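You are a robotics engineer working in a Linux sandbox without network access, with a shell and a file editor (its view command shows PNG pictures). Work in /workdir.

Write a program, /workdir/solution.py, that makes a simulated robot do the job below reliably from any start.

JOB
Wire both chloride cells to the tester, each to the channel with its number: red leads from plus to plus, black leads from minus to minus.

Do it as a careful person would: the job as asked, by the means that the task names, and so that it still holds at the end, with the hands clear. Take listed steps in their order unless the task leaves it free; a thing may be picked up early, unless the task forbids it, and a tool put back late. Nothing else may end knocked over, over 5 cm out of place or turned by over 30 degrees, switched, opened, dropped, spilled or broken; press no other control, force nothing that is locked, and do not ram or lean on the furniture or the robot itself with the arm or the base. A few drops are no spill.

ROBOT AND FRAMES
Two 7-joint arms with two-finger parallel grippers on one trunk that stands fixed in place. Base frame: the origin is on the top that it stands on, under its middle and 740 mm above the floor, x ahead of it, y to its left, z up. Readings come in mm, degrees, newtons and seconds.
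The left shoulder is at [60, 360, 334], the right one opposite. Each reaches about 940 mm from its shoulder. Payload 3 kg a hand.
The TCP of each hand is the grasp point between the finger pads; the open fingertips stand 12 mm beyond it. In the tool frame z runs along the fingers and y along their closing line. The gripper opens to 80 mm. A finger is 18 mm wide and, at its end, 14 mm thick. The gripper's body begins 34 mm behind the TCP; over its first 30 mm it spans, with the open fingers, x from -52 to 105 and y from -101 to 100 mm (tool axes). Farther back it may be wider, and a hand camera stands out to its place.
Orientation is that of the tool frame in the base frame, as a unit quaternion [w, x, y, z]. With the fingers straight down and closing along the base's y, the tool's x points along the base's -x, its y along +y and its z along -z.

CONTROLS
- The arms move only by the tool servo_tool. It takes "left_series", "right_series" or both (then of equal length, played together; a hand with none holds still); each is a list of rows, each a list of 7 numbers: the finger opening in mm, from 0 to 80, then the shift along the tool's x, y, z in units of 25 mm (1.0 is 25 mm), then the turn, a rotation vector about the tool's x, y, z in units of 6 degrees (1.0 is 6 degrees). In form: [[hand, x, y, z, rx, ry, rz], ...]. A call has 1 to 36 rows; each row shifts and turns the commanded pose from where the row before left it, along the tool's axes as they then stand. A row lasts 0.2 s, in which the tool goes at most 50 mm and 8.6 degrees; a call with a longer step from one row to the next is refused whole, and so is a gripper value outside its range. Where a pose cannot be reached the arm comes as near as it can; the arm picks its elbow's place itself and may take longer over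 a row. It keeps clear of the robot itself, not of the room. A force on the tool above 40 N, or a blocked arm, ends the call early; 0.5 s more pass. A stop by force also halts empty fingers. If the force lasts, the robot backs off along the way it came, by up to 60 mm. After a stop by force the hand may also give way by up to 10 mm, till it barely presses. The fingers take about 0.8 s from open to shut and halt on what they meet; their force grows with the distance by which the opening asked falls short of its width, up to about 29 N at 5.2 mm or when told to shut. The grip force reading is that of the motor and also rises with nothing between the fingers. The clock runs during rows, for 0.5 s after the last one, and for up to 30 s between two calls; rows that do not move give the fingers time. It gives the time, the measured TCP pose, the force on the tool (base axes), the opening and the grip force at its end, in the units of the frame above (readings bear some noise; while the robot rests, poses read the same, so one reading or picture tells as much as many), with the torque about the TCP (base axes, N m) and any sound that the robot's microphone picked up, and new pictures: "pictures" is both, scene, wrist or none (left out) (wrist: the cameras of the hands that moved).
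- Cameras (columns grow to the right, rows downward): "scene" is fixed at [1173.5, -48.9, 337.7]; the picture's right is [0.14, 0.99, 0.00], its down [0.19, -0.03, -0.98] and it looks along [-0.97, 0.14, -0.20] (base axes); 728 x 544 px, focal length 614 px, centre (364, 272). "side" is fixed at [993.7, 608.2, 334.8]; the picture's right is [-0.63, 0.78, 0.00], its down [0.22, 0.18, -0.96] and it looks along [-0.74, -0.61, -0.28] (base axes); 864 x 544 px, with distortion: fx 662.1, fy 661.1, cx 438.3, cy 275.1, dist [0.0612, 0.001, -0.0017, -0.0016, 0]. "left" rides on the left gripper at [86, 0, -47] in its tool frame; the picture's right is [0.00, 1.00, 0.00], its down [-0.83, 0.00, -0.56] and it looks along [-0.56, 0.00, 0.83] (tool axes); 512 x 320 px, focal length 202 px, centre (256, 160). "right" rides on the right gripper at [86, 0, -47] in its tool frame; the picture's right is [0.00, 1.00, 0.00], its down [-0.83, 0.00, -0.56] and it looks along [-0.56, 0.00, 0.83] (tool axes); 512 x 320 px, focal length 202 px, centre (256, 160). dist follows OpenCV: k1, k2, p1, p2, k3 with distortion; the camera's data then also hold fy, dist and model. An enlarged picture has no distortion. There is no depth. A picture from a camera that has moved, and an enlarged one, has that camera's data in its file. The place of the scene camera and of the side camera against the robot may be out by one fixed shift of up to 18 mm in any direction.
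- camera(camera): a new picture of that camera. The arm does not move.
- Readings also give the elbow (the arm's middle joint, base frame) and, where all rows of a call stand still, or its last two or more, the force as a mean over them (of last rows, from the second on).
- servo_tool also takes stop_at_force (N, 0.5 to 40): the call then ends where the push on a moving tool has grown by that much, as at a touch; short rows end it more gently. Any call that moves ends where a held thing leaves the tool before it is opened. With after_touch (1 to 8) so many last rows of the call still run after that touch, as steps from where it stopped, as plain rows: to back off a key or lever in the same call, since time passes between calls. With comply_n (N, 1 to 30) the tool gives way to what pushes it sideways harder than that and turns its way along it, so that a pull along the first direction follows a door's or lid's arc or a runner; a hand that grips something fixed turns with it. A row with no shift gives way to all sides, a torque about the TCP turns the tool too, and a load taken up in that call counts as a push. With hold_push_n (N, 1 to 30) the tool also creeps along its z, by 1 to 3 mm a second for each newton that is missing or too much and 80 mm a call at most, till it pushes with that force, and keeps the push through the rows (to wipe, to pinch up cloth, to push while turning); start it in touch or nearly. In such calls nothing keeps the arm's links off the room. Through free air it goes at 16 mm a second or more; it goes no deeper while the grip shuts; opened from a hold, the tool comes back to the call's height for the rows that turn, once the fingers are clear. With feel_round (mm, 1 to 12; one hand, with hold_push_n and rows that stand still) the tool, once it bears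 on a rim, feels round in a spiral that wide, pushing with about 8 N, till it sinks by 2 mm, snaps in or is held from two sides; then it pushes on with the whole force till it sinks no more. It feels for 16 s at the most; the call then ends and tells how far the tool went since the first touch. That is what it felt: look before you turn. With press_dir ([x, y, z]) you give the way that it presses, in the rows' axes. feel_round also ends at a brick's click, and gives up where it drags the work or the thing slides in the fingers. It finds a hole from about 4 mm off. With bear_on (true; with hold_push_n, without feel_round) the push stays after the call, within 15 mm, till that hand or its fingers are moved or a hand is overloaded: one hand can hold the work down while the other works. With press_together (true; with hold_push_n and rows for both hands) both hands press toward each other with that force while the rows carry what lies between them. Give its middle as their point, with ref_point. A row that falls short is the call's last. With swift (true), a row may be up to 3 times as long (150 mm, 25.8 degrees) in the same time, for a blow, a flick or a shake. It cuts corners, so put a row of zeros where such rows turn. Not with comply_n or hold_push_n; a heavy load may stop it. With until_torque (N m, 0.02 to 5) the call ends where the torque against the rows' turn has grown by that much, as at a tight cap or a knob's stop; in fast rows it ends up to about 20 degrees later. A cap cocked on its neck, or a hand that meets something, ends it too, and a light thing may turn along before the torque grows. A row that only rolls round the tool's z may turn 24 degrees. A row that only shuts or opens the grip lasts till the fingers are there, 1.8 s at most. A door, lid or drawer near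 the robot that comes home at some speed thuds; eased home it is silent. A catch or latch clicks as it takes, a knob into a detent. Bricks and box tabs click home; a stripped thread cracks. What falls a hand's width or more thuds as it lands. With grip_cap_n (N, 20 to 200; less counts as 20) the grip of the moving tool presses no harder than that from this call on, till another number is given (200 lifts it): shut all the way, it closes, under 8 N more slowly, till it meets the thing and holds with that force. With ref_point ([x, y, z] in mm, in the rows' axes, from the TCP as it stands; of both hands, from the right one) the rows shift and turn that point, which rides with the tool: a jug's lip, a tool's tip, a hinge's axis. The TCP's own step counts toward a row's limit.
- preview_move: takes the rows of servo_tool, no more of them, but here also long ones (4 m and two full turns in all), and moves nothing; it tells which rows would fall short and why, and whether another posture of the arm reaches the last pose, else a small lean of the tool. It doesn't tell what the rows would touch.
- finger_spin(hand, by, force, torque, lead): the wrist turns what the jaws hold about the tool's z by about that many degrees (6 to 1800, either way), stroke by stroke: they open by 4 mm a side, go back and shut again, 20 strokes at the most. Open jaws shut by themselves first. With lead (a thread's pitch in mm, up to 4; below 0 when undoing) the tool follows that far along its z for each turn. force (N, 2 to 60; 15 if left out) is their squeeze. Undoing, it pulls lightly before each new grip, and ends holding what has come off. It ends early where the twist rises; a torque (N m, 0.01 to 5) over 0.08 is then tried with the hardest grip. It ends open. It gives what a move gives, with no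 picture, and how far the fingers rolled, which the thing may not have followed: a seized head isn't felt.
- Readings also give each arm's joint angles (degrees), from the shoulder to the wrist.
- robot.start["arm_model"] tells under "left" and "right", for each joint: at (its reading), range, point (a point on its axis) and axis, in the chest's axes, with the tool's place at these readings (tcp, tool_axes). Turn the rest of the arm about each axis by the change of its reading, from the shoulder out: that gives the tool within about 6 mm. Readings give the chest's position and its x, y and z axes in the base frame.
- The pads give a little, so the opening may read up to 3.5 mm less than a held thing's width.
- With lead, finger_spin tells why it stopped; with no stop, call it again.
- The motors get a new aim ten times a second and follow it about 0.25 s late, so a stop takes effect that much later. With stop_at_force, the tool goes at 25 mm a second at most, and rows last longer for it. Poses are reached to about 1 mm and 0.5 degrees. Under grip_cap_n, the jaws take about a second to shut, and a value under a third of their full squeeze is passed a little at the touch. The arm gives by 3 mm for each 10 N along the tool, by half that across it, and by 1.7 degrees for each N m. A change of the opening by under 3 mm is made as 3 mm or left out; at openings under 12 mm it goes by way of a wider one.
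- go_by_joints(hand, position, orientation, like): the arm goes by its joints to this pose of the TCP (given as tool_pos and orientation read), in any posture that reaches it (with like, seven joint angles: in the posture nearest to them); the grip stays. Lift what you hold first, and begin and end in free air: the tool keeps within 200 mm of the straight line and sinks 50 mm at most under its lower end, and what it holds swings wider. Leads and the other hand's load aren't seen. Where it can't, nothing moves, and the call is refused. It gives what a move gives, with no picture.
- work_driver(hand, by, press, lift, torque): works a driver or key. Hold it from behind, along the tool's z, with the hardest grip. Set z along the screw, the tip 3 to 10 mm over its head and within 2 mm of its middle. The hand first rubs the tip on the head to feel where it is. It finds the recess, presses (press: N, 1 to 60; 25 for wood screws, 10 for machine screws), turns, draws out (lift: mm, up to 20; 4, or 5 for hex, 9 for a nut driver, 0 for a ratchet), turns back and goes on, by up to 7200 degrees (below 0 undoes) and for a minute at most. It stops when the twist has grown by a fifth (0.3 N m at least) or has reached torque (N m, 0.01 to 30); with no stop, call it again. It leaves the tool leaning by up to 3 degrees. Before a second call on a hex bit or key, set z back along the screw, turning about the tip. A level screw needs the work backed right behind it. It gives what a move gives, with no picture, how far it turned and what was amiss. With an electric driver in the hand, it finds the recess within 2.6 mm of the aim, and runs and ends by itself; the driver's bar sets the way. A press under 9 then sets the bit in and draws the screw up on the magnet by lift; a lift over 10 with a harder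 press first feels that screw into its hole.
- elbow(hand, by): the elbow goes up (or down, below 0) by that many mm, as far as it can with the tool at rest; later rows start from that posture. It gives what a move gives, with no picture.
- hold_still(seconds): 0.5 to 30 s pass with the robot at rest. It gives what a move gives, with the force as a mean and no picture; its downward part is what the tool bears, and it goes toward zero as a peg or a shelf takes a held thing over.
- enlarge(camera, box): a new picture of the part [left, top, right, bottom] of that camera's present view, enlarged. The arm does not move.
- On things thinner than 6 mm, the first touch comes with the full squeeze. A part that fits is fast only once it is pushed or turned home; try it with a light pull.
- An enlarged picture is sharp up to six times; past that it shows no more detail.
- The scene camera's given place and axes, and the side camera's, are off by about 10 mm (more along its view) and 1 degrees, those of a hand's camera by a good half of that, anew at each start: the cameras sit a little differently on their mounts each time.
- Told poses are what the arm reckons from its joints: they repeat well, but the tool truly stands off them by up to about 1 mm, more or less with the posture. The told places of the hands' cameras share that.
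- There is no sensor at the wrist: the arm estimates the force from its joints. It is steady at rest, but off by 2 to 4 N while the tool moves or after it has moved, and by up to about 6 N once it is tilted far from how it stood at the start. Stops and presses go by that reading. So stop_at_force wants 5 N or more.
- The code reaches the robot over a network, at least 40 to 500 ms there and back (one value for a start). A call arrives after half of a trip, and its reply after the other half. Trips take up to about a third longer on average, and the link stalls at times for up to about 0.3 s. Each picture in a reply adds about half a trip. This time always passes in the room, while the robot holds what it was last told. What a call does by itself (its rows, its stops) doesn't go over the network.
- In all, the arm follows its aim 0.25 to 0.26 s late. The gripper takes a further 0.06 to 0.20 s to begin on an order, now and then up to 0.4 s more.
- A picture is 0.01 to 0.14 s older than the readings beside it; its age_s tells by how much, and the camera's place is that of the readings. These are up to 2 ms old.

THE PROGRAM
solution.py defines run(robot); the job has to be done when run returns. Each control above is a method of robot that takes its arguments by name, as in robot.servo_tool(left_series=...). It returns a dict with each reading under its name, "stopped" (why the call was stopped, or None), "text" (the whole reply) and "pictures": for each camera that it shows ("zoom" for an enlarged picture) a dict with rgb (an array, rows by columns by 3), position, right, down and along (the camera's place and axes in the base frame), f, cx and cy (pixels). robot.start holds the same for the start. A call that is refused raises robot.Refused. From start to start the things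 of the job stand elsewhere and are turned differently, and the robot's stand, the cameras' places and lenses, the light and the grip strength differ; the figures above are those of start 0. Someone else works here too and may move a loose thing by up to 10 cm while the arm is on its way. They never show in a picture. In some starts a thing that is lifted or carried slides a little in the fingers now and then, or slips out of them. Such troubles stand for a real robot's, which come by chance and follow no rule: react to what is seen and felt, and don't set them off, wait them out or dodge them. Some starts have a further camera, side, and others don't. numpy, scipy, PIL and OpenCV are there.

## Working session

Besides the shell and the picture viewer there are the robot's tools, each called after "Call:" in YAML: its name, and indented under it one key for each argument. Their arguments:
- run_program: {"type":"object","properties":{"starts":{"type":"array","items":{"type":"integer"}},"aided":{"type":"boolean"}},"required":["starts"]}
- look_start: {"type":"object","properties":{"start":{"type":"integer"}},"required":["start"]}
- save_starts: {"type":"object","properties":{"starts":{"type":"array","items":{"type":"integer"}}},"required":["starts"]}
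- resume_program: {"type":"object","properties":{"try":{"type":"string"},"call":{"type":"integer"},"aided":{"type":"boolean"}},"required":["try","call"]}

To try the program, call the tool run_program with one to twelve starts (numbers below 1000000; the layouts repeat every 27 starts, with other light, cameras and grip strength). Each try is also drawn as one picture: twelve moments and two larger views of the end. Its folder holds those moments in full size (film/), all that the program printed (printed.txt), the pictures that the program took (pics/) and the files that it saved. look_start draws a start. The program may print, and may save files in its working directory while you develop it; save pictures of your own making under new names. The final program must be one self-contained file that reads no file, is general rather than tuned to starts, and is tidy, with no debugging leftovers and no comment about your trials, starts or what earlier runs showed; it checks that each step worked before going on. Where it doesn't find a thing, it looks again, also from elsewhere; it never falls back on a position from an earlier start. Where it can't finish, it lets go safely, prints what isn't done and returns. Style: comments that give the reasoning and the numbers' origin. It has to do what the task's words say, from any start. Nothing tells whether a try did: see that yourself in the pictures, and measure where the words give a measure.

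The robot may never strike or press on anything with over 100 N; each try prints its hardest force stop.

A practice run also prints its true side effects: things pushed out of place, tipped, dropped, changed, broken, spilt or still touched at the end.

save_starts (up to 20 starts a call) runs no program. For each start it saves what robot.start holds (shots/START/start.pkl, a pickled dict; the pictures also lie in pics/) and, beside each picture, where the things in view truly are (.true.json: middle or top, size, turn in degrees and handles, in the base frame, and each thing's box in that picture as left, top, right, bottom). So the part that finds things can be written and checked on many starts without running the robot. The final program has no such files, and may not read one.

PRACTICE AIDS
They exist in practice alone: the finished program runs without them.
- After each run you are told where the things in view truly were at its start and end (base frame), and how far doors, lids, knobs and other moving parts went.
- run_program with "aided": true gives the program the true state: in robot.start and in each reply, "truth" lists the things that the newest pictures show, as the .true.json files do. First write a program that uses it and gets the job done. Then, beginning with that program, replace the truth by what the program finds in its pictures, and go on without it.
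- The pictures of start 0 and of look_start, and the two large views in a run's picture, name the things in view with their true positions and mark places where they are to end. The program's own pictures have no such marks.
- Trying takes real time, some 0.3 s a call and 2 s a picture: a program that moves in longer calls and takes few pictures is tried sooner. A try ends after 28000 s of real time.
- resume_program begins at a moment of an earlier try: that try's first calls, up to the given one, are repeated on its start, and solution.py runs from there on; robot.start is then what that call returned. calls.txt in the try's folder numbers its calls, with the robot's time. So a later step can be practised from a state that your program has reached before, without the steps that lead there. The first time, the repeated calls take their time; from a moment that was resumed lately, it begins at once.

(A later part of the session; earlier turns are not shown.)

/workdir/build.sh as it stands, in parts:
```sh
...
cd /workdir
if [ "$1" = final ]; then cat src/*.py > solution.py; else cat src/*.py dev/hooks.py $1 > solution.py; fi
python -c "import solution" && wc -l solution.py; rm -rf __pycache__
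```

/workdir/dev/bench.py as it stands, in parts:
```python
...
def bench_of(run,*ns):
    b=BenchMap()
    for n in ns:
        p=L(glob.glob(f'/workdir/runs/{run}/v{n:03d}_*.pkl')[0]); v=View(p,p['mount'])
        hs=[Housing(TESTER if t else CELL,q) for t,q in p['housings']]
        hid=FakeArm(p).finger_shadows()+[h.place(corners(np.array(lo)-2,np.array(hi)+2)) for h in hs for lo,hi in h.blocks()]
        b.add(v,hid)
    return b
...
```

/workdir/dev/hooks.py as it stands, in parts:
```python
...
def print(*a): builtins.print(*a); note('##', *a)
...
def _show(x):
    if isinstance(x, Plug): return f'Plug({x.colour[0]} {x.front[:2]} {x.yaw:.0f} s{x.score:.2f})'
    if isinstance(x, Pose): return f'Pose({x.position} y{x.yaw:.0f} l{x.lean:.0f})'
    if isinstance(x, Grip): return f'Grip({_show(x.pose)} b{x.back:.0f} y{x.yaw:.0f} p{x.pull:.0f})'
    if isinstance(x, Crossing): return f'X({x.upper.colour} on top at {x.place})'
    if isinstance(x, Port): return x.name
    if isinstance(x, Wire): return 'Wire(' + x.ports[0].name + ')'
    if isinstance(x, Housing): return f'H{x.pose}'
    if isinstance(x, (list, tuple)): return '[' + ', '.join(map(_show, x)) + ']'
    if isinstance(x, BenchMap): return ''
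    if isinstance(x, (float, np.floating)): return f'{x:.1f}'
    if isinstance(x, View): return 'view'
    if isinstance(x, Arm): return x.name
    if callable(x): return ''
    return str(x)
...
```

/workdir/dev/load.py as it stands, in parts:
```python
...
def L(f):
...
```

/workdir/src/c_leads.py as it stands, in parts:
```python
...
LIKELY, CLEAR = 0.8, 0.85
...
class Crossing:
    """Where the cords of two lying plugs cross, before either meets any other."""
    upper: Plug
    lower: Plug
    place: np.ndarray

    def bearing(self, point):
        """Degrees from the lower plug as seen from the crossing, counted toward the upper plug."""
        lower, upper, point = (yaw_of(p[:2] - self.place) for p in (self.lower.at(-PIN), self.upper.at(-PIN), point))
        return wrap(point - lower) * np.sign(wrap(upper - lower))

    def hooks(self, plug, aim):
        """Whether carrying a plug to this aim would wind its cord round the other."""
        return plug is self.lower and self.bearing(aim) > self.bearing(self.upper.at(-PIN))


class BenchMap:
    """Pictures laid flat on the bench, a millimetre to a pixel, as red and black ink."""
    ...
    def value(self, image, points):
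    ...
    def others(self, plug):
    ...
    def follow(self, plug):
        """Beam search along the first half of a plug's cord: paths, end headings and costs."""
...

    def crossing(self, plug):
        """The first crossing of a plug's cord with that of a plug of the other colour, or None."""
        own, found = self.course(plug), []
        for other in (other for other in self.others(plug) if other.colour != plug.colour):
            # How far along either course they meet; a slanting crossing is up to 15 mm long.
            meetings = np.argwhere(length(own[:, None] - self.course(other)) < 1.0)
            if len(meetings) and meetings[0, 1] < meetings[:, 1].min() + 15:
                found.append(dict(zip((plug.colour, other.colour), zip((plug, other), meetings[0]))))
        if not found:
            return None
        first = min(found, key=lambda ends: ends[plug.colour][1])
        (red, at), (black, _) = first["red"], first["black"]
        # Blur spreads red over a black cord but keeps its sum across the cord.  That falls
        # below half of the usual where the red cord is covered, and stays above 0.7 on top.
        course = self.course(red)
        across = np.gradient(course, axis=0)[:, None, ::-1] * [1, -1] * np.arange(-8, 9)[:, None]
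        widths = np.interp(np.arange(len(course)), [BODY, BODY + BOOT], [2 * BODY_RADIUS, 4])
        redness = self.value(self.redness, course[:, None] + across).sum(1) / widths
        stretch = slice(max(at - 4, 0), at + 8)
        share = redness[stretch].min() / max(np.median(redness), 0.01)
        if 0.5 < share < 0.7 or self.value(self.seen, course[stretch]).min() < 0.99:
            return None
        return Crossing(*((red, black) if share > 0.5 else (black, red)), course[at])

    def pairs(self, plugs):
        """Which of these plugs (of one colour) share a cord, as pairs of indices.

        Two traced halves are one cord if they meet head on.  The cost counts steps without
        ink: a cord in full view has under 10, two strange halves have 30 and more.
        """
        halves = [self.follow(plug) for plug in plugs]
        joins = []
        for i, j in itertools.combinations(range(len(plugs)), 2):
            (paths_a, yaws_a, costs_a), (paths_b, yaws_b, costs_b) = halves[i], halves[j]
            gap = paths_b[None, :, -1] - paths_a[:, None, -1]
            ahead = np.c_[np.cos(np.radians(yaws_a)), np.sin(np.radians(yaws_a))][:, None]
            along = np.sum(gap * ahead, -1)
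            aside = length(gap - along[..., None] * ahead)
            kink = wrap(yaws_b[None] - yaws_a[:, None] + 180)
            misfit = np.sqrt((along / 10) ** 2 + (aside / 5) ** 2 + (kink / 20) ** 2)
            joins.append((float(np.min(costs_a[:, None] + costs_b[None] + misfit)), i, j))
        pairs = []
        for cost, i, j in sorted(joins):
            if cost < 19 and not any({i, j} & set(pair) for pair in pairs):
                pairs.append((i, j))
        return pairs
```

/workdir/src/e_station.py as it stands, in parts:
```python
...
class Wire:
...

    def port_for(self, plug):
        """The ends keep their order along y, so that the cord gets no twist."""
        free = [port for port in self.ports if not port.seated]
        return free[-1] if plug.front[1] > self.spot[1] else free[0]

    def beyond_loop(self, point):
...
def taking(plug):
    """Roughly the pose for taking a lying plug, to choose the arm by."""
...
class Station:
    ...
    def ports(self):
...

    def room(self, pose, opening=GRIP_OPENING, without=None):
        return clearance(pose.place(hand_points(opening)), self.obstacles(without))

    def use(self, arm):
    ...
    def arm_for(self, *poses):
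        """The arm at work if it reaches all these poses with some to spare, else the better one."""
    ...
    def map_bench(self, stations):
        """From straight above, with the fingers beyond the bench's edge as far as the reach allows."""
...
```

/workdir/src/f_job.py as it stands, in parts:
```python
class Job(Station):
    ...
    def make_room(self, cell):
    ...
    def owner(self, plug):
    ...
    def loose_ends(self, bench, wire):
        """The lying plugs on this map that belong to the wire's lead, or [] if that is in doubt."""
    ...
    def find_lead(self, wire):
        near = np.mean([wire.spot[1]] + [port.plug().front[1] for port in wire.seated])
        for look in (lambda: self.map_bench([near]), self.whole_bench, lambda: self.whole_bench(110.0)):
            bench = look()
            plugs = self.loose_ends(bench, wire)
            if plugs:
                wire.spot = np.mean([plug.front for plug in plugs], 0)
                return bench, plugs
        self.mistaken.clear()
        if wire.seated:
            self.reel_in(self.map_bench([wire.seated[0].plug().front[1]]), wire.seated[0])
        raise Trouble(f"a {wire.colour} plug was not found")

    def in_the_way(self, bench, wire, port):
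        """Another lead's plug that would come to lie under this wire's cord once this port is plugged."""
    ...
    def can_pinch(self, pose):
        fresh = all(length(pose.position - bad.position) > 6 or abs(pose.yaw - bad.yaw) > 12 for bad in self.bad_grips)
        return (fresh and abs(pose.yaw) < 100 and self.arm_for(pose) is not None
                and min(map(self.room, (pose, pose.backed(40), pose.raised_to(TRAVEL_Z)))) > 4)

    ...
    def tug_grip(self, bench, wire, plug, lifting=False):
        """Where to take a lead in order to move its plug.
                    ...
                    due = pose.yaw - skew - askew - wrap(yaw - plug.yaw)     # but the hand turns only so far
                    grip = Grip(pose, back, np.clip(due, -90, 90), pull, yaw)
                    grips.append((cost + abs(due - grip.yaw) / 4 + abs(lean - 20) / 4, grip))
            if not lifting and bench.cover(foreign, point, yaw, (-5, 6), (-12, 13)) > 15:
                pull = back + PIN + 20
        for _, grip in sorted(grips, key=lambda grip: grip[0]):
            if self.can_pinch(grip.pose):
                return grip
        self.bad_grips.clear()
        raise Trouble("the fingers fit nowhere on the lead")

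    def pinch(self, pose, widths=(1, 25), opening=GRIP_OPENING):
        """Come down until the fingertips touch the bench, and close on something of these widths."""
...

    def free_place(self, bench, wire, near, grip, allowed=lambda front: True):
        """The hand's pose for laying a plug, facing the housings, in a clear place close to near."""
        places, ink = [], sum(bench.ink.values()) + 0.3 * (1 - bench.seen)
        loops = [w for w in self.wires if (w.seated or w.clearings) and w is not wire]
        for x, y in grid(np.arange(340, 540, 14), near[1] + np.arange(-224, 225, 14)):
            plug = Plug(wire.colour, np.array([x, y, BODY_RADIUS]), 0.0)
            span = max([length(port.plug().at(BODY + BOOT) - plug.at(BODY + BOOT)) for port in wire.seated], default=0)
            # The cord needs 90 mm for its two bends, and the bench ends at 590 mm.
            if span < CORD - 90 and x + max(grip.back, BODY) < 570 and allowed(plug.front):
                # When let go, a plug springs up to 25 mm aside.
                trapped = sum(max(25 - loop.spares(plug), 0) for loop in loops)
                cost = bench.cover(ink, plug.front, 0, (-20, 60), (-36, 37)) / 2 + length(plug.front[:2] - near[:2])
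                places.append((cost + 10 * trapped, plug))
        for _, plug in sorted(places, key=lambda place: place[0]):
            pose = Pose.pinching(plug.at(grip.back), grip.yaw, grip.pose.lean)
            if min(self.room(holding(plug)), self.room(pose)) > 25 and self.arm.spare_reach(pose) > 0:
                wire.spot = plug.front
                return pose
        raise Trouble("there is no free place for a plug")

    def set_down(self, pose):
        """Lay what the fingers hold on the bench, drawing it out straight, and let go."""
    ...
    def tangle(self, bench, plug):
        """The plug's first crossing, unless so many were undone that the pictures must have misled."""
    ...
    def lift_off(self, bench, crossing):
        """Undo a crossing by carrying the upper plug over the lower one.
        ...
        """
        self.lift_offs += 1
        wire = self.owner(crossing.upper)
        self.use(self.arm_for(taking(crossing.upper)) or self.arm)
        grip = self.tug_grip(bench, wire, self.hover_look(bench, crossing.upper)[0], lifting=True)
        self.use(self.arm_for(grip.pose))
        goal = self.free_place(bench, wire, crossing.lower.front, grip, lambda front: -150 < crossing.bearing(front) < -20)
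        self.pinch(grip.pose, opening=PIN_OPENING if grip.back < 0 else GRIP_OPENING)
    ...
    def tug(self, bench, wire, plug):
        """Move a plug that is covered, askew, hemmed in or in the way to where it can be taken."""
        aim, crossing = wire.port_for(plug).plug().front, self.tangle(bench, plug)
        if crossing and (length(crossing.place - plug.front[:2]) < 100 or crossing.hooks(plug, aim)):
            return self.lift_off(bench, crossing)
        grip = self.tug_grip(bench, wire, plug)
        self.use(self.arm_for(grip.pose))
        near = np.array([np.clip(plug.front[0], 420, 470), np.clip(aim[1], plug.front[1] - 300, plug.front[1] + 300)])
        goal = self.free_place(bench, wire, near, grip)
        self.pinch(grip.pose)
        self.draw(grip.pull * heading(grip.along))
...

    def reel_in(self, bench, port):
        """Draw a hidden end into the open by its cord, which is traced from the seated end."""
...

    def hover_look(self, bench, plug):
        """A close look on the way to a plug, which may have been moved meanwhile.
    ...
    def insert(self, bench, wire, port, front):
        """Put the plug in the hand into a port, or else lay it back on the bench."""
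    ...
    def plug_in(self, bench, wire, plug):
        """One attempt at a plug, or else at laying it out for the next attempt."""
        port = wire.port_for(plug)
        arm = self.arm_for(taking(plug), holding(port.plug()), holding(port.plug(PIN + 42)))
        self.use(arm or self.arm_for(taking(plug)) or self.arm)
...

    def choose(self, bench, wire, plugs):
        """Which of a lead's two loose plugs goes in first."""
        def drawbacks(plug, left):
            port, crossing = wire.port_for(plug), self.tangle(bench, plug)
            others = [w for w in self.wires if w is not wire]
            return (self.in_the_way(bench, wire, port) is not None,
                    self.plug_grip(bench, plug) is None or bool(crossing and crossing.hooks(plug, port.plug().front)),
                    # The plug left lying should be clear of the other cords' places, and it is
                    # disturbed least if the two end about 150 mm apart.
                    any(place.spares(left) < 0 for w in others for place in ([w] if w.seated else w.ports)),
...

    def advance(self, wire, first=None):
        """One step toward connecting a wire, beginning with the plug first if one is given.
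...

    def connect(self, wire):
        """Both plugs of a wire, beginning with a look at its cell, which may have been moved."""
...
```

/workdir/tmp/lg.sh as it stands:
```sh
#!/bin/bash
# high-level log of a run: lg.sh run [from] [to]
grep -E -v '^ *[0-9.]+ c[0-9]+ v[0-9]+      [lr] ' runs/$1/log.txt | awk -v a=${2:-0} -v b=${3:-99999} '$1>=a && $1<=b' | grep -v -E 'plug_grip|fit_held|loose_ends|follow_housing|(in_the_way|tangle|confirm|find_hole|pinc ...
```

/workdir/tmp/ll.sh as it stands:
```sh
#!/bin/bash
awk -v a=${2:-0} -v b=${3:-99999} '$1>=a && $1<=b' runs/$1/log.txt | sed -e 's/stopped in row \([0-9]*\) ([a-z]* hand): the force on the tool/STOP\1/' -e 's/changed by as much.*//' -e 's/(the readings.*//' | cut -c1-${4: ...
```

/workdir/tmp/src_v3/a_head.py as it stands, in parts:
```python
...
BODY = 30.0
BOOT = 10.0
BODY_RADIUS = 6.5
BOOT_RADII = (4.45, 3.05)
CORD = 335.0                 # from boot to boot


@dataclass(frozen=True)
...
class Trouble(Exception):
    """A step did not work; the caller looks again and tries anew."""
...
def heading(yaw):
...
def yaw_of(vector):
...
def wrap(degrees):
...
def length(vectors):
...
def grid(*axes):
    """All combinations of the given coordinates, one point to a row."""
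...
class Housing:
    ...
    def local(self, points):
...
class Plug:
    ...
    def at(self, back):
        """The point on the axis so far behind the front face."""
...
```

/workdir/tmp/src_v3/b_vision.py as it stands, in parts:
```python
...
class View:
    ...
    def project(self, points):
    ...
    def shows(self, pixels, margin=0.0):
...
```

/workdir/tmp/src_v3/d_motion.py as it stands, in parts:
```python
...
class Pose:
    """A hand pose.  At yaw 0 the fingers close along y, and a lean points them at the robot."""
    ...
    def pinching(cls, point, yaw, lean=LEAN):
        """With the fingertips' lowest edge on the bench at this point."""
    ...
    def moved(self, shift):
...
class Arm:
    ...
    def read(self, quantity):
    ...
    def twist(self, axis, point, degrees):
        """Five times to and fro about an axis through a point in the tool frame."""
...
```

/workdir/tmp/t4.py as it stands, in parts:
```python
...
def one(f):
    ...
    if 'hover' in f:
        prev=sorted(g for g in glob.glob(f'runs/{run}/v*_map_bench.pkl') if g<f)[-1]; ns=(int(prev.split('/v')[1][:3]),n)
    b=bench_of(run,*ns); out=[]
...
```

View /workdir/tmp/o.png

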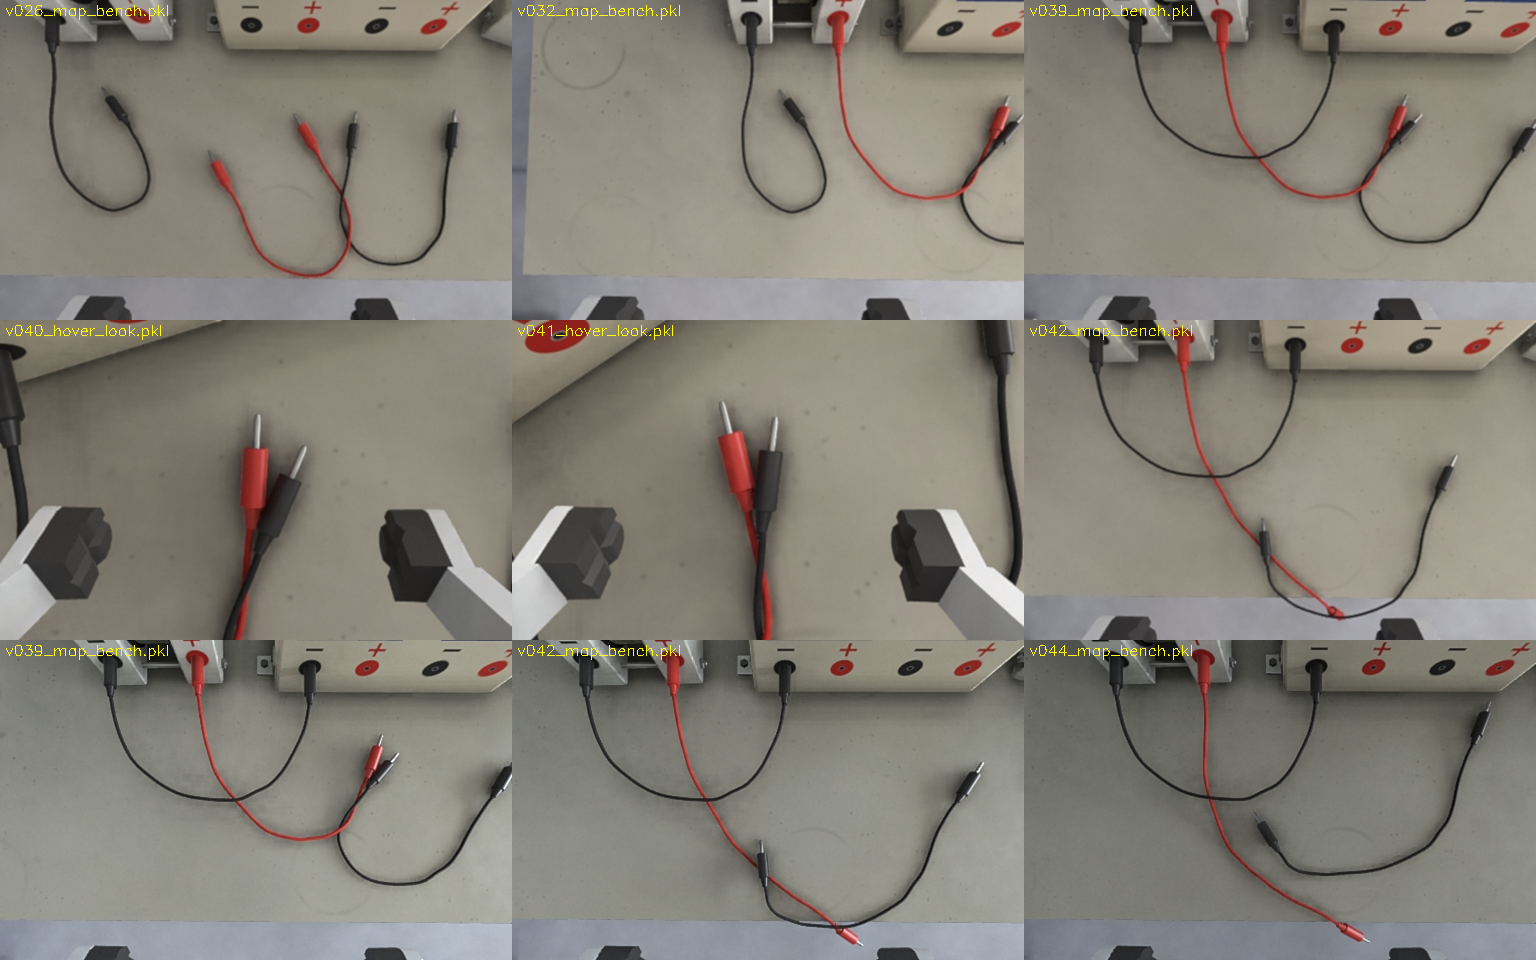

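```bash
cd /workdir; tmp/ll.sh 023_start27 378 403 170 | tail -15; for s in 31 34 6 28; do echo == $s; tmp/lg.sh 023_start$s 45 9999 170 | grep -E 'tug |lift_off|##|in_the_way|drag|tangle|lay_back|push_again|work'; done
```

```text
 378.7 c223 v67      l move<travel<map_bench 11 [562.  269.4 240.3] y-0.0 l36.3 w79.9 F [-0.9 -0.6  3.7]  
 381.2 c225 v68      l move<travel<map_bench 8 [562.1 491.7 241. ] y0.0 l35.7 w79.9 F [ 0.5 -0.8  2.7]  
 381.2 c226 v69 loose_ends [, Wire(channel 2 minus), []]
 384.8 c227 v69      l move<travel<map_bench 13 [561.8  87.7 241.1] y-0.1 l35.7 w79.9 F [ 0.  -1.   1.9]  
 389.4 c229 v70      l move<travel<pinch 16 [465.2  52.3  27.2] y-85.6 l20.2 w23.8 F [ 1.1  0.5 -0.1]  
 391.4 c230 v70      l nudge<pinch 8 [466.4  52.7  14.9] y-85.5 l20.1 w23.8 F [1.4 0.8 1.2] STOP7 
 393.0 c231 v70      l grip<pinch 3 [465.4  52.7  14.8] y-85.5 l20.1 w2.7 F [1.7 1.2 0.7]  
 393.0 c231 v70 pinch [Pose([465.8  52.2  14.4] y-86 l20)] -> None
 397.3 c232 v70      l nudge<draw<reel_in 16 [458.2 141.2  20.6] y-85.5 l20.1 w2.7 F [-0.3 -1.7  1.2]  
 398.7 c233 v70      l grip<let_go<reel_in 3 [459.3 142.2  20.7] y-85.5 l20.1 w23.8 F [ 1.  -0.3  0.8]  
 400.1 c234 v70      l move<let_go<reel_in 4 [459.4 128.3  58.5] y-85.3 l20.1 w23.8 F [1.5 0.2 0.2]  
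 400.1 c234 v70 reel_in [, channel 2 minus] -> None
 400.1 c234 v70 find_lead [Wire(channel 2 minus)] !! a black plug was not found
 400.1 c234 v70 ## connect: a black plug was not found
== 31
  89.6 c50 v20 drag [H[ 319.9 -379.5   15.1], H[ 325.3 -386.2    9.1]] -> None
 193.3 c105 v34 tangle [, Plug(r [ 456.2 -200.1] 18 s1.00)] -> X(black on top at [ 547.8 -168.4])
 312.6 c162 v48 drag [H[270.3 113.2  -5.8], H[282.2 126.8   6.2]] -> None
 328.2 c172 v50 drag [H[280.8 128.1   4.5], H[280.4 131.5   7.5]] -> None
 331.7 c174 v51 in_the_way [, Wire(channel 2 minus), cell 2 minus] -> Plug(r [385.8  93.6] -12 s0.98)
 361.3 c185 v52 lay_back [, Wire(channel 2 minus), channel 2 minus] -> None
 361.3 c185 v52 ## connect: the right hand was stopped: stopped in row 3 (right hand): the held thing left the tool; the commanded pose is now the measured one
 368.1 c189 v54 in_the_way [, Wire(channel 2 minus), cell 2 minus] -> Plug(r [385.8  93.6] -12 s0.99)
 417.2 c213 v60 in_the_way [, Wire(channel 2 minus), cell 2 minus] -> Plug(r [385.8  93.6] -12 s0.99)
 499.2 c251 v68 tug [, Wire(channel 2 minus), Plug(b [489.5   3. ] -62 s1.00)] -> None
 630.2 c327 v97 work [] -> []
 634.6 c328 v97 ## Both cells are wired to their channels.
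== 34
  79.4 c50 v20 drag [H[ 310.9 -261.2   11.8], H[ 315.9 -267.9    5.8]] -> None
  81.9 c52 v21 tangle [, Plug(b [461.5 -92. ] -30 s1.00)] -> X(black on top at [ 545.7 -134.1])
 125.6 c77 v27 in_the_way [, Wire(cell 1 minus), channel 1 minus] -> Plug(r [ 379.6 -145.9] -6 s0.98)
 131.6 c81 v29 tangle [, Plug(r [ 382.1 -147.2] -5 s1.00)] -> X(black on top at [ 516.  -153.6])
 235.8 c136 v42 tug [, Wire(cell 1 plus), Plug(r [392.9 -18. ] -28 s1.00)] -> None
 264.2 c148 v44 tug [, Wire(cell 1 plus), Plug(r [487.1 -35.5] -37 s1.00)] -> None
 323.9 c185 v53 drag [H[319.6 249.3 -12.8], H[324.2 252.6  -9.8]] -> None
 337.4 c195 v55 drag [H[321.9 249.6 -11.1], H[322.5 253.   -8.1]] -> None
 493.4 c284 v76 tug [, Wire(channel 2 plus), Plug(r [375.2 272. ] -44 s1.00)] -> None
 562.0 c333 v98 work [] -> []
 566.5 c334 v98 ## Both cells are wired to their channels.
== 6
  81.8 c50 v20 drag [H[ 300.5 -219.2    5.2], H[ 304.8 -222.6    2.2]] -> None
  84.2 c52 v21 tangle [, Plug(b [383.8 -46.4] -12 s0.91)] -> X(red on top at [541.9 -95.3])
 126.3 c76 v27 in_the_way [, Wire(cell 1 minus), channel 1 minus] -> Plug(r [ 427.8 -126.6] 12 s1.00)
 132.2 c80 v29 tangle [, Plug(r [ 427.8 -130.1] 12 s1.00)] -> X(red on top at [ 483.9 -116.1])
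 269.9 c162 v49 drag [H[300.1 298.5 -12.5], H[309.5 308.6  -3.5]] -> None
 284.2 c172 v51 drag [H[307.6 306.8  -5.1], H[307.9 310.2  -2.1]] -> None
 477.9 c293 v92 work [] -> []
 482.4 c294 v92 ## Both cells are wired to their channels.
== 28
  84.2 c50 v20 drag [H[221.4 -82.6  23.7], H[ 226.9 -149.1   -0.3]] -> None
  86.9 c52 v21 tangle [, Plug(b [395.5  42. ] -30 s0.89)] -> X(red on top at [471.4  -1.4])
 131.5 c77 v27 in_the_way [, Wire(cell 1 minus), channel 1 minus] -> Plug(r [402.2 -32.1] 18 s1.00)
 137.2 c81 v29 tangle [, Plug(r [404. -38.] 19 s1.00)] -> X(red on top at [444.1 -23. ])
 177.2 c106 v35 tangle [, Plug(b [407.4  49.1] -75 s1.00)] -> X(red on top at [439.2 -49.4])
 201.3 c115 v36 lift_off [, X(red on top at [439.2 -49.4])] -> None
 304.7 c179 v52 drag [H[318.1 402.4 -10.1], H[322.6 405.8  -7.1]] -> None
 306.8 c181 v53 tangle [, Plug(b [361.8 217.6] -12 s1.00)] -> X(red on top at [542.2 231.5])
 348.8 c207 v59 in_the_way [, Wire(channel 2 minus), channel 2 minus] -> Plug(r [467.8 265.6] -12 s1.00)
 353.2 c211 v61 tangle [, Plug(r [467.8 265.6] -12 s1.00)] -> X(red on top at [505.  257.7])
 353.2 c211 v61 tangle [, Plug(r [467.8 265.6] -12 s1.00)] -> X(red on top at [505.  257.7])
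 377.0 c220 v62 lift_off [, X(red on top at [505.  257.7])] -> None
 377.0 c220 v62 tug [, Wire(channel 2 plus), Plug(r [467.8 265.6] -12 s1.00)] -> None
 524.5 c317 v97 work [] -> []
 528.5 c318 v97 ## Both cells are wired to their channels.
```

```bash
cd /workdir; cat dev/load.py dev/bench.py; cat > tmp/edge.py <<'E'
import sys,glob; sys.path.insert(0,'dev')
from load import *
import cv2
rows=[]
for run in ['023_start27','023_start29','023_start31','023_start28','023_start34','023_start43']:
    fs=sorted(glob.glob(f'runs/{run}/v*_map_bench.pkl'))[:4]
    out=np.zeros((200,800,3),np.float32); best=np.zeros((200,800))
    for f in fs:
        v=L(f); v=v[0] if isinstance(v,tuple) else v
        pts=grid(300+2*np.arange(200),-800+2*np.arange(800),[0.]).reshape(200,800,3)
        px=v.project(pts); d=v.shows(px,1)/length(pts-v.position)
        fl=cv2.remap(v.rgb,(px-.5).astype(np.float32),None,cv2.INTER_LINEAR)
        m=d>best; out[m]=fl[m]; best[m]=d[m]
    im=out[...,::-1].astype(np.uint8).copy()
    import pickle; t=[p for b,p in pickle.load(open(fs[0],'rb'))['housings'] if b][0]
    for x in (580,600): im[(x-300)//2,::6]=(0,255,0)
    for y in (-600,-500,500,600):
        c=int((t[1]+y+800)/2)
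        if 0<=c<800: im[::4,c]=(255,0,0)
    cv2.putText(im,f'{run} {t.round()}',(5,15),0,.5,(0,255,255)); rows.append(im)
cv2.imwrite('tmp/o.png',np.vstack([np.hstack(rows[i:i+2]) for i in range(0,6,2)]))
E
python tmp/edge.py
```

```text
import glob,json,pickle,sys,os,time
for _f in sorted(glob.glob('/workdir/src/*.py')): exec(compile(open(_f).read(),_f,'exec'))
np.set_printoptions(suppress=True,linewidth=200,precision=2)
def L(f):
    if f.endswith('.pkl'): return pickle.load(open(f,'rb'))
    p={k:(np.array(v) if isinstance(v,list) else v) for k,v in json.load(open(f[:-4]+'.json')).items()}; p['rgb']=cv2.imread(f)[:,:,::-1]; return p
Z6=np.zeros(6)
exec(open('/workdir/dev/load.py').read())
class FakeArm(Arm):
    def __init__(s,p): s.p=p
    pose=property(lambda s: Pose(s.p['tool'], wrap(yaw_of(s.p['axes'][:,1])-90), float(np.degrees(np.arctan2(s.p['axes'][2,0],-s.p['axes'][2,2])))))
    width=property(lambda s: s.p['width'])
def bench_of(run,*ns):
    b=BenchMap()
    for n in ns:
        p=L(glob.glob(f'/workdir/runs/{run}/v{n:03d}_*.pkl')[0]); v=View(p,p['mount'])
        hs=[Housing(TESTER if t else CELL,q) for t,q in p['housings']]
        hid=FakeArm(p).finger_shadows()+[h.place(corners(np.array(lo)-2,np.array(hi)+2)) for h in hs for lo,hi in h.blocks()]
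        b.add(v,hid)
    return b
def paint(b):
    im=np.full((*b.SIZE,3),255.); im-=b.ink['black'][...,None]*255; im-=b.ink['red'][...,None]*[255,255,0]
    return (im.clip(0,255)*(.8+.2*b.seen[...,None])).astype(np.uint8)
def crop(im,b,pt,r=90,k=3):
    i,j=(np.array(pt[:2])-b.ORIGIN).astype(int); im=cv2.copyMakeBorder(im,r,r,r,r,0)
    return cv2.resize(im[i:i+2*r,j:j+2*r],None,fx=k,fy=k,interpolation=cv2.INTER_NEAREST)Traceback (most recent call last):
  File "/workdir/tmp/edge.py", line 11, in <module>
    px=v.project(pts); d=v.shows(px,1)/length(pts-v.position)
       ^^^^^^^^^
AttributeError: 'dict' object has no attribute 'project'
```

View /workdir/tmp/o.png

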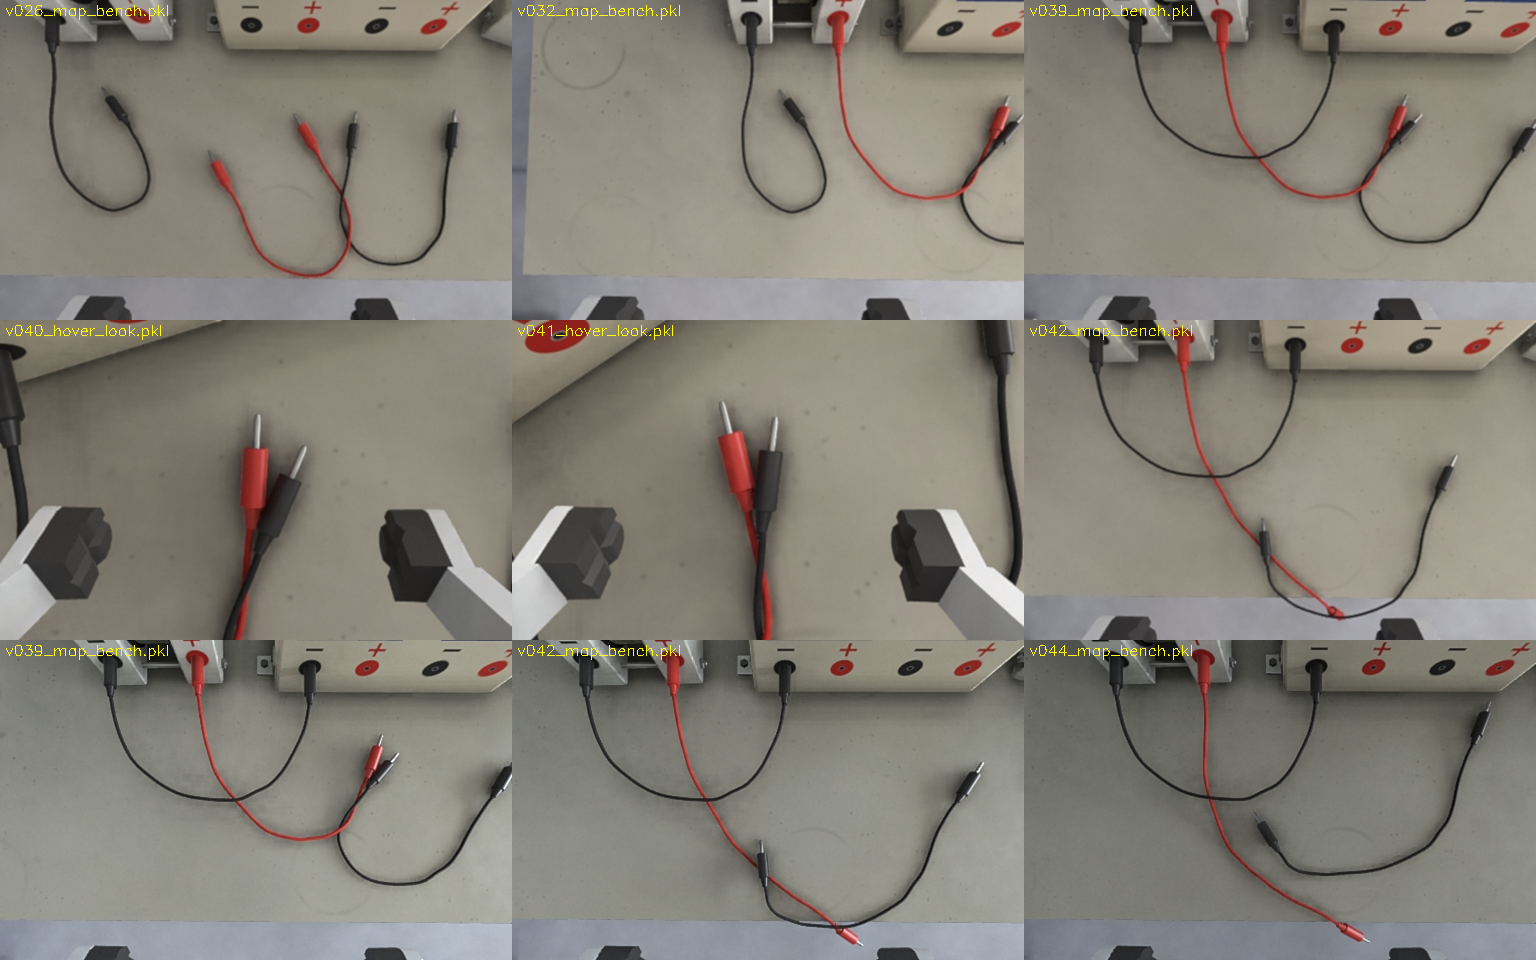

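```bash
cd /workdir; sed -i 's/v=L(f); v=v\[0\] if isinstance(v,tuple) else v/p=L(f); v=View(p,p["mount"])/' tmp/edge.py; python tmp/edge.py && echo ok
```

```text
ok
```

View /workdir/tmp/o.png

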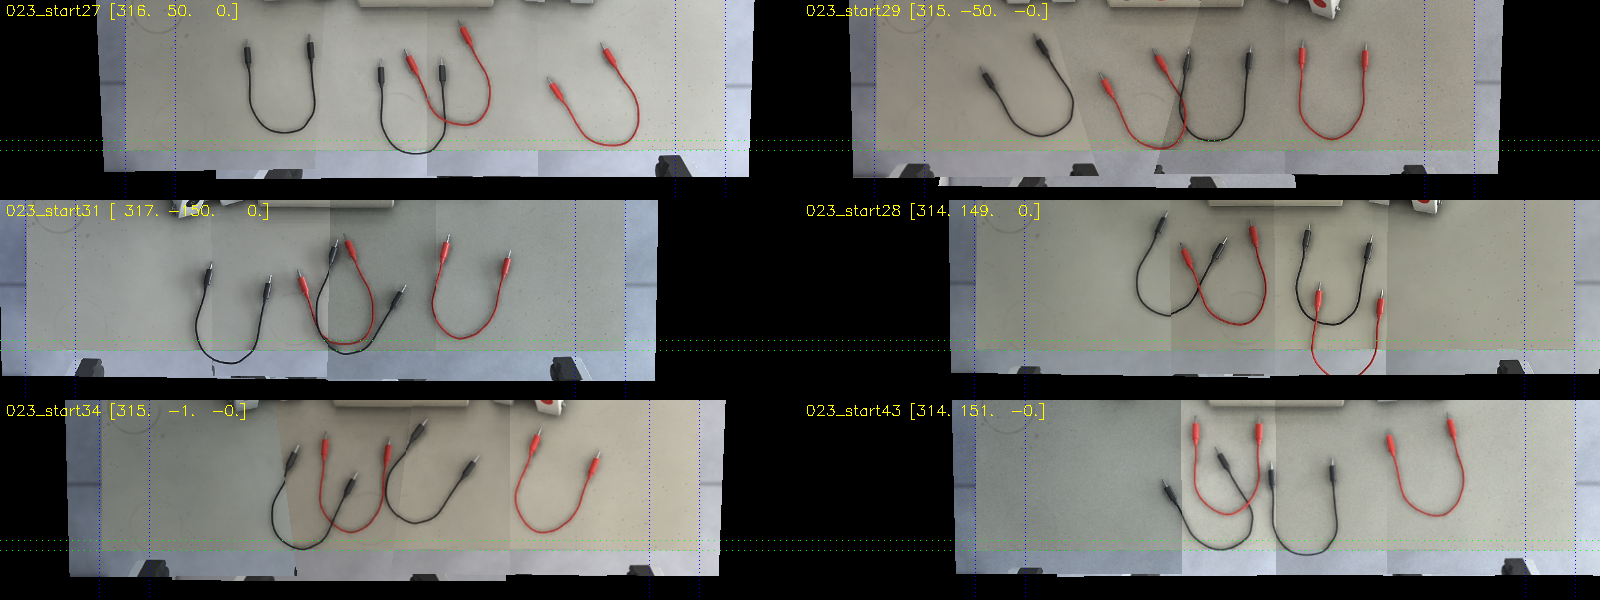

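```bash
cd /workdir; rm -rf tmp/src_v4; cp -r src tmp/src_v4; cat > tmp/ed.py <<'E'
import re
def sub(f, a, b):
    s = open(f).read(); assert s.count(a) == 1, (f, s.count(a), a); open(f, 'w').write(s.replace(a, b))
E
cat > tmp/p1.py <<'E'
exec(open('tmp/ed.py').read())
c='src/c_leads.py'
sub(c, '''    place: np.ndarray

    def bearing''', '''    place: np.ndarray
    linked: bool             # further on they cross again, with the other one on top

    def bearing''')
s=open(c).read(); i=s.index('    def crossing(self, plug):'); j=s.index('    def pairs(self, plugs):')
open(c,'w').write(s[:i]+'''    def red_on_top(self, course, at):
        """Whether a red lead lies on a black one so far along its course, or None if in doubt.

        Blur spreads red over a black cord but keeps its sum across the cord.  That falls
        below half of the usual where the red cord is covered, and stays above 0.7 on top.
        """
        across = np.gradient(course, axis=0)[:, None, ::-1] * [1, -1] * np.arange(-8, 9)[:, None]
        widths = np.interp(np.arange(len(course)), [BODY, BODY + BOOT], [2 * BODY_RADIUS, 4])
        redness = self.value(self.redness, course[:, None] + across).sum(1) / widths
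        stretch = slice(max(at - 4, 0), at + 8)
        share = redness[stretch].min() / max(np.median(redness), 0.01)
        return None if 0.5 < share < 0.7 or self.value(self.seen, course[stretch]).min() < 0.99 else bool(share > 0.5)

    def crossing(self, plug):
        """The first crossing of a plug's cord with that of a plug of the other colour, or None."""
        own, found = self.course(plug), []
        for other in (other for other in self.others(plug) if other.colour != plug.colour):
            # How far along either course they meet; a slanting crossing is up to 15 mm long.
            meetings = np.argwhere(length(own[:, None] - self.course(other)) < 1.0)
            if len(meetings) and meetings[0, 1] < meetings[:, 1].min() + 15:
                found.append(dict(zip((plug.colour, other.colour), zip((plug, other), meetings.T))))
        if not found:
            return None
        first = min(found, key=lambda ends: ends[plug.colour][1][0])
        (red, meetings), (black, _) = first["red"], first["black"]
        course = self.course(red)
        on_top, *later = (self.red_on_top(course, at) for at in (meetings[0], *meetings[meetings > meetings[0] + 20][:1]))
        if on_top is None:
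            return None
        return Crossing(*((red, black) if on_top else (black, red)), course[meetings[0]], later == [not on_top])

'''+s[j:])

e='src/e_station.py'
sub(e, '''    def port_for(self, plug):
        """The ends keep their order along y, so that the cord gets no twist."""
        free = [port for port in self.ports if not port.seated]
        return free[-1] if plug.front[1] > self.spot[1] else free[0]
''', '''    def port_for(self, bench, plug):
        """The end from which the cord's middle runs toward +y is the first, so that it gets no curl."""
        free = [port for port in self.ports if not port.seated]
        return free[0] if len(free) == 1 or bench.follow(plug)[1][0] > 0 else free[1]
''')
sub(e, '''    def room(self, pose, opening''', '''    def on_bench(self, point, margin):
        out, aside, _ = self.tester.local(point)
        return out < BENCH[0] - margin and abs(aside) < BENCH[1] - margin

    def room(self, pose, opening''')
sub('src/a_head.py', '''CORD = 335.0                 # from boot to boot
''', '''CORD = 335.0                 # from boot to boot
BENCH = (285.0, 600.0)       # its edges, before and beside the middle of the tester's face
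''')

f='src/f_job.py'
sub(f, '''        return (fresh and abs(pose.yaw) < 100 and self.arm_for(pose) is not None
''', '''        return (fresh and abs(pose.yaw) < 100 and self.on_bench(pose.position, 12) and self.arm_for(pose) is not None
''')
sub(f, '''grip, allowed=lambda front: True):
        """The hand's pose for laying a plug, facing the housings, in a clear place close to near."""''', '''grip, penalty=lambda front: 0.0):
        """The hand's pose for laying a plug, facing the housings, in a clear place close to near.

        Costs count in mm of distance from there.
        """''')
sub(f, '''            # The cord needs 90 mm for its two bends, and the bench ends at 590 mm.
            if span < CORD - 90 and x + max(grip.back, BODY) < 570 and allowed(plug.front):
''', '''            # The cord needs 90 mm for its two bends.
            if span < CORD - 90 and self.on_bench(plug.at(max(grip.back, BODY)), 30) and penalty(plug.front) < np.inf:
''')
sub(f, '''places.append((cost + 10 * trapped, plug))''', '''places.append((cost + 10 * trapped + penalty(plug.front), plug))''')
sub(f, '''        self.lift_offs += 1
        wire = self.owner(crossing.upper)
''', '''        def penalty(front):      # carried far, its cord would sweep the lower plug along
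            beyond = -150 < crossing.bearing(front) < -20
            return 30 * max(length(front - crossing.lower.front) - 70, 0) if beyond else np.inf

        self.lift_offs += 1
        wire = self.owner(crossing.upper)
''')
sub(f, '''grip, lambda front: -150 < crossing.bearing(front) < -20)''', '''grip, penalty)''')
sub(f, '''        aim, crossing = wire.port_for(plug).plug().front, self.tangle(bench, plug)
        if crossing and (length(crossing.place - plug.front[:2]) < 100 or crossing.hooks(plug, aim)):
            return self.lift_off(bench, crossing)
        grip = self.tug_grip(bench, wire, plug)
        self.use(self.arm_for(grip.pose))
        near = np.array([np.clip(plug.front[0], 420, 470), np.clip(aim[1], plug.front[1] - 300, plug.front[1] + 300)])
        goal = self.free_place(bench, wire, near, grip)
''', '''        def penalty(front):      # it stays 50 mm to its own side of the lead's other plug
            return sum(30 * max(50 - (front - twin)[1] * np.sign((plug.front - twin)[1]), 0) for twin in twins)

        twins = [other.front for other in self.loose_ends(bench, wire) if length(other.at(15) - plug.at(15)) > 15]
        aim, crossing = wire.port_for(bench, plug).plug().front, self.tangle(bench, plug)
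        if crossing and (length(crossing.place - plug.front[:2]) < 100 or crossing.hooks(plug, aim)):
            return self.lift_off(bench, crossing)
        grip = self.tug_grip(bench, wire, plug)
        self.use(self.arm_for(grip.pose))
        near = np.array([np.clip(plug.front[0], 420, 470), np.clip(aim[1], plug.front[1] - 300, plug.front[1] + 300)])
        goal = self.free_place(bench, wire, near, grip, penalty)
''')
sub(f, '''        self.bad_grips.clear()
        raise Trouble("the fingers fit nowhere on the lead")
''', '''        self.bad_grips.clear()
        self.reel_in(wire)
        raise Trouble("the fingers fit nowhere near the plug")
''')
sub(f, '''        if wire.seated:
            self.reel_in(self.map_bench([wire.seated[0].plug().front[1]]), wire.seated[0])
''', '''        self.reel_in(wire)
''')
s=open(f).read(); i=s.index('    def reel_in(self'); j=s.index('    def hover_look(self')
open(f,'w').write(s[:i]+'''    def reel_in(self, wire):
        """Draw an end that is hidden or out of reach into the open by its cord, traced from the seated end.

        The cord is laid where it is to run later, so the loose end trails toward its port.
        """
        for seated in (port.plug() for port in wire.seated):
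            cord, side = self.map_bench([seated.front[1]]).follow(seated)[0][0], 1 if wire.ports[0].seated else -1
            for k in (31, 27, 23):       # it reaches the bench after about 110 mm
                yaw = yaw_of(cord[k + 1] - cord[k - 1])
                pose = Pose.pinching(cord[k], wrap(2 * yaw) / 2, 20.0)
                # Bent by 70 degrees, a cord's ends are 0.85 of its length apart, after its sag.
                place = seated.at(BODY + BOOT) + 0.85 * k * BenchMap.STEP * heading(seated.yaw + 25 * side)
                goal = Pose.pinching(place, np.clip(pose.yaw + seated.yaw + 70 * side - yaw, -90, 90), 20.0)
                if self.can_pinch(pose) and self.arm_for(pose, goal):
                    self.use(self.arm_for(pose, goal))
                    self.pinch(pose)
                    return self.set_down(goal)
        return None

'''+s[j:])
sub(f, '''        port = wire.port_for(plug)
        arm =''', '''        port = wire.port_for(bench, plug)
        arm =''')
sub(f, '''    def choose(self, bench, wire, plugs):
        """Which of a lead's two loose plugs goes in first."""
        def drawbacks(plug, left):
            port, crossing = wire.port_for(plug), self.tangle(bench, plug)''', '''    def choose(self, bench, wire, plugs, urgent):
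        """Which of a lead's two loose plugs goes in first; urgent is one that is in the way, if any."""
        def drawbacks(plug, left):
            port, crossing = wire.port_for(bench, plug), self.tangle(bench, plug)''')
sub(f, '''port.plug().front)),
                    # The plug left''', '''port.plug().front)),
                    urgent is not None and length(left.front - urgent.front) < length(plug.front - urgent.front),
                    # The plug left''')
s=open(f).read(); i=s.index('    def advance(self'); j=s.index('    def connect(self')
open(f,'w').write(s[:i]+'''    def advance(self, wire, urgent=None):
        """One step toward connecting a wire.

        A cord that is plugged in hangs in the air.  A plug taken from under it would hook it
        over the fingers, so what it will cover is first plugged in or moved.
        """
        self.make_room(wire.cell)
        bench, plugs = self.find_lead(wire)
        for crossing in (self.tangle(bench, plug) for plug in plugs):
            if crossing and crossing.linked:     # any pull would draw their plugs together
                return self.lift_off(bench, crossing)
        plug = self.choose(bench, wire, plugs, urgent)
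        blocker = self.in_the_way(bench, wire, wire.port_for(bench, plug)) if wire.clearings < 6 else None
        if blocker is None:
            return self.plug_in(bench, wire, plug)
        wire.clearings += 1
        other = self.owner(blocker)
        if urgent is None and self.in_the_way(bench, other, other.port_for(bench, blocker)) is None:
            return self.advance(other, blocker)
        self.use(self.arm_for(taking(blocker)) or self.arm)
        self.tug(bench, other, self.hover_look(bench, blocker)[0])

'''+s[j:])
sub('dev/hooks.py', "on top at {x.place})'", "on top at {x.place}{\" LINKED\" * x.linked})'")
E
python tmp/p1.py; grep -n port_for src/*.py; cat > tmp/t_link.py <<'E'
exec(open('/workdir/dev/bench.py').read())
import re
for d in sorted(glob.glob('runs/0[12][0-9]_start*')):
    run=d.split('/')[1]
    if run[:3] not in ('018','019','020','023'): continue
    fs=sorted(glob.glob(d+'/v*_map_bench.pkl'))[:4]
    if len(fs)<4: continue
    ns=[int(f.split('/')[-1][1:4]) for f in fs]
    out=[]
    for grp in [ns]+[[n] for n in ns]:
        b=bench_of(run,*grp)
        r=[b.crossing(p) for p in b.plugs('red') if p.score>CLEAR]
        out.append(''.join(('L' if c.linked else 'x') for c in r if c))
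    print(run,int(run.split('start')[1])%27,out,flush=True)
E
timeout 550 python tmp/t_link.py
```

```text
src/e_station.py:61:    def port_for(self, bench, plug):
src/f_job.py:309:        aim, crossing = wire.port_for(bench, plug).plug().front, self.tangle(bench, plug)
src/f_job.py:513:        port = wire.port_for(bench, plug)
src/f_job.py:545:            port, crossing = wire.port_for(bench, plug), self.tangle(bench, plug)
src/f_job.py:569:        blocker = self.in_the_way(bench, wire, wire.port_for(bench, plug)) if wire.clearings < 6 else None
src/f_job.py:574:        if urgent is None and self.in_the_way(bench, other, other.port_for(bench, blocker)) is None:
018_start0 0 ['x', '', 'x', 'x', '']
018_start1 1 ['xx', 'x', 'x', 'xx', 'x']
018_start2 2 ['L', 'L', '', 'L', '']
018_start3 3 ['x', '', 'x', 'x', '']
018_start4 4 ['x', '', 'x', 'x', '']
018_start5 5 ['x', '', 'x', 'x', 'x']
019_start10 10 ['', '', '', '', '']
019_start11 11 ['x', '', 'x', 'x', 'x']
019_start12 12 ['', '', '', '', '']
019_start13 13 ['', '', '', '', '']
019_start14 14 ['', '', '', '', '']
019_start15 15 ['', '', '', '', '']
019_start16 16 ['x', '', 'x', 'x', 'x']
019_start17 17 ['', '', '', '', '']
019_start6 6 ['x', '', '', 'x', 'x']
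019_start7 7 ['x', '', 'x', 'x', 'x']
019_start8 8 ['x', '', 'x', 'x', 'x']
019_start9 9 ['x', '', 'x', 'x', '']
020_start10 10 ['', '', '', '', '']
020_start15 15 ['', '', '', '', '']
020_start18 18 ['', '', '', '', '']
020_start19 19 ['', '', '', '', '']
020_start28 1 ['xx', 'x', 'xx', 'xx', 'x']
020_start29 2 ['L', 'L', '', 'L', '']
020_start30 3 ['x', '', 'x', 'x', '']
020_start31 4 ['x', '', 'x', 'x', '']
020_start32 5 ['x', '', 'x', 'x', 'x']
020_start34 7 ['x', 'x', '', 'x', 'x']
020_start36 9 ['x', '', 'x', 'x', '']
020_start6 6 ['x', '', '', 'x', 'x']
023_start2 2 ['L', 'L', '', 'L', '']
023_start27 0 ['x', '', 'x', 'x', '']
023_start28 1 ['xx', 'x', 'xx', 'xx', 'x']
023_start29 2 ['L', 'L', '', 'L', '']
023_start30 3 ['x', '', 'x', 'x', '']
023_start31 4 ['x', '', 'x', 'x', '']
023_start32 5 ['x', '', 'x', 'x', 'x']
023_start34 7 ['x', '', 'x', 'x', 'x']
023_start35 8 ['x', '', '', 'x', 'x']
023_start38 11 ['x', '', 'x', 'x', 'x']
023_start43 16 ['x', '', 'x', 'x', 'x']
023_start6 6 ['x', '', '', 'x', 'x']
```

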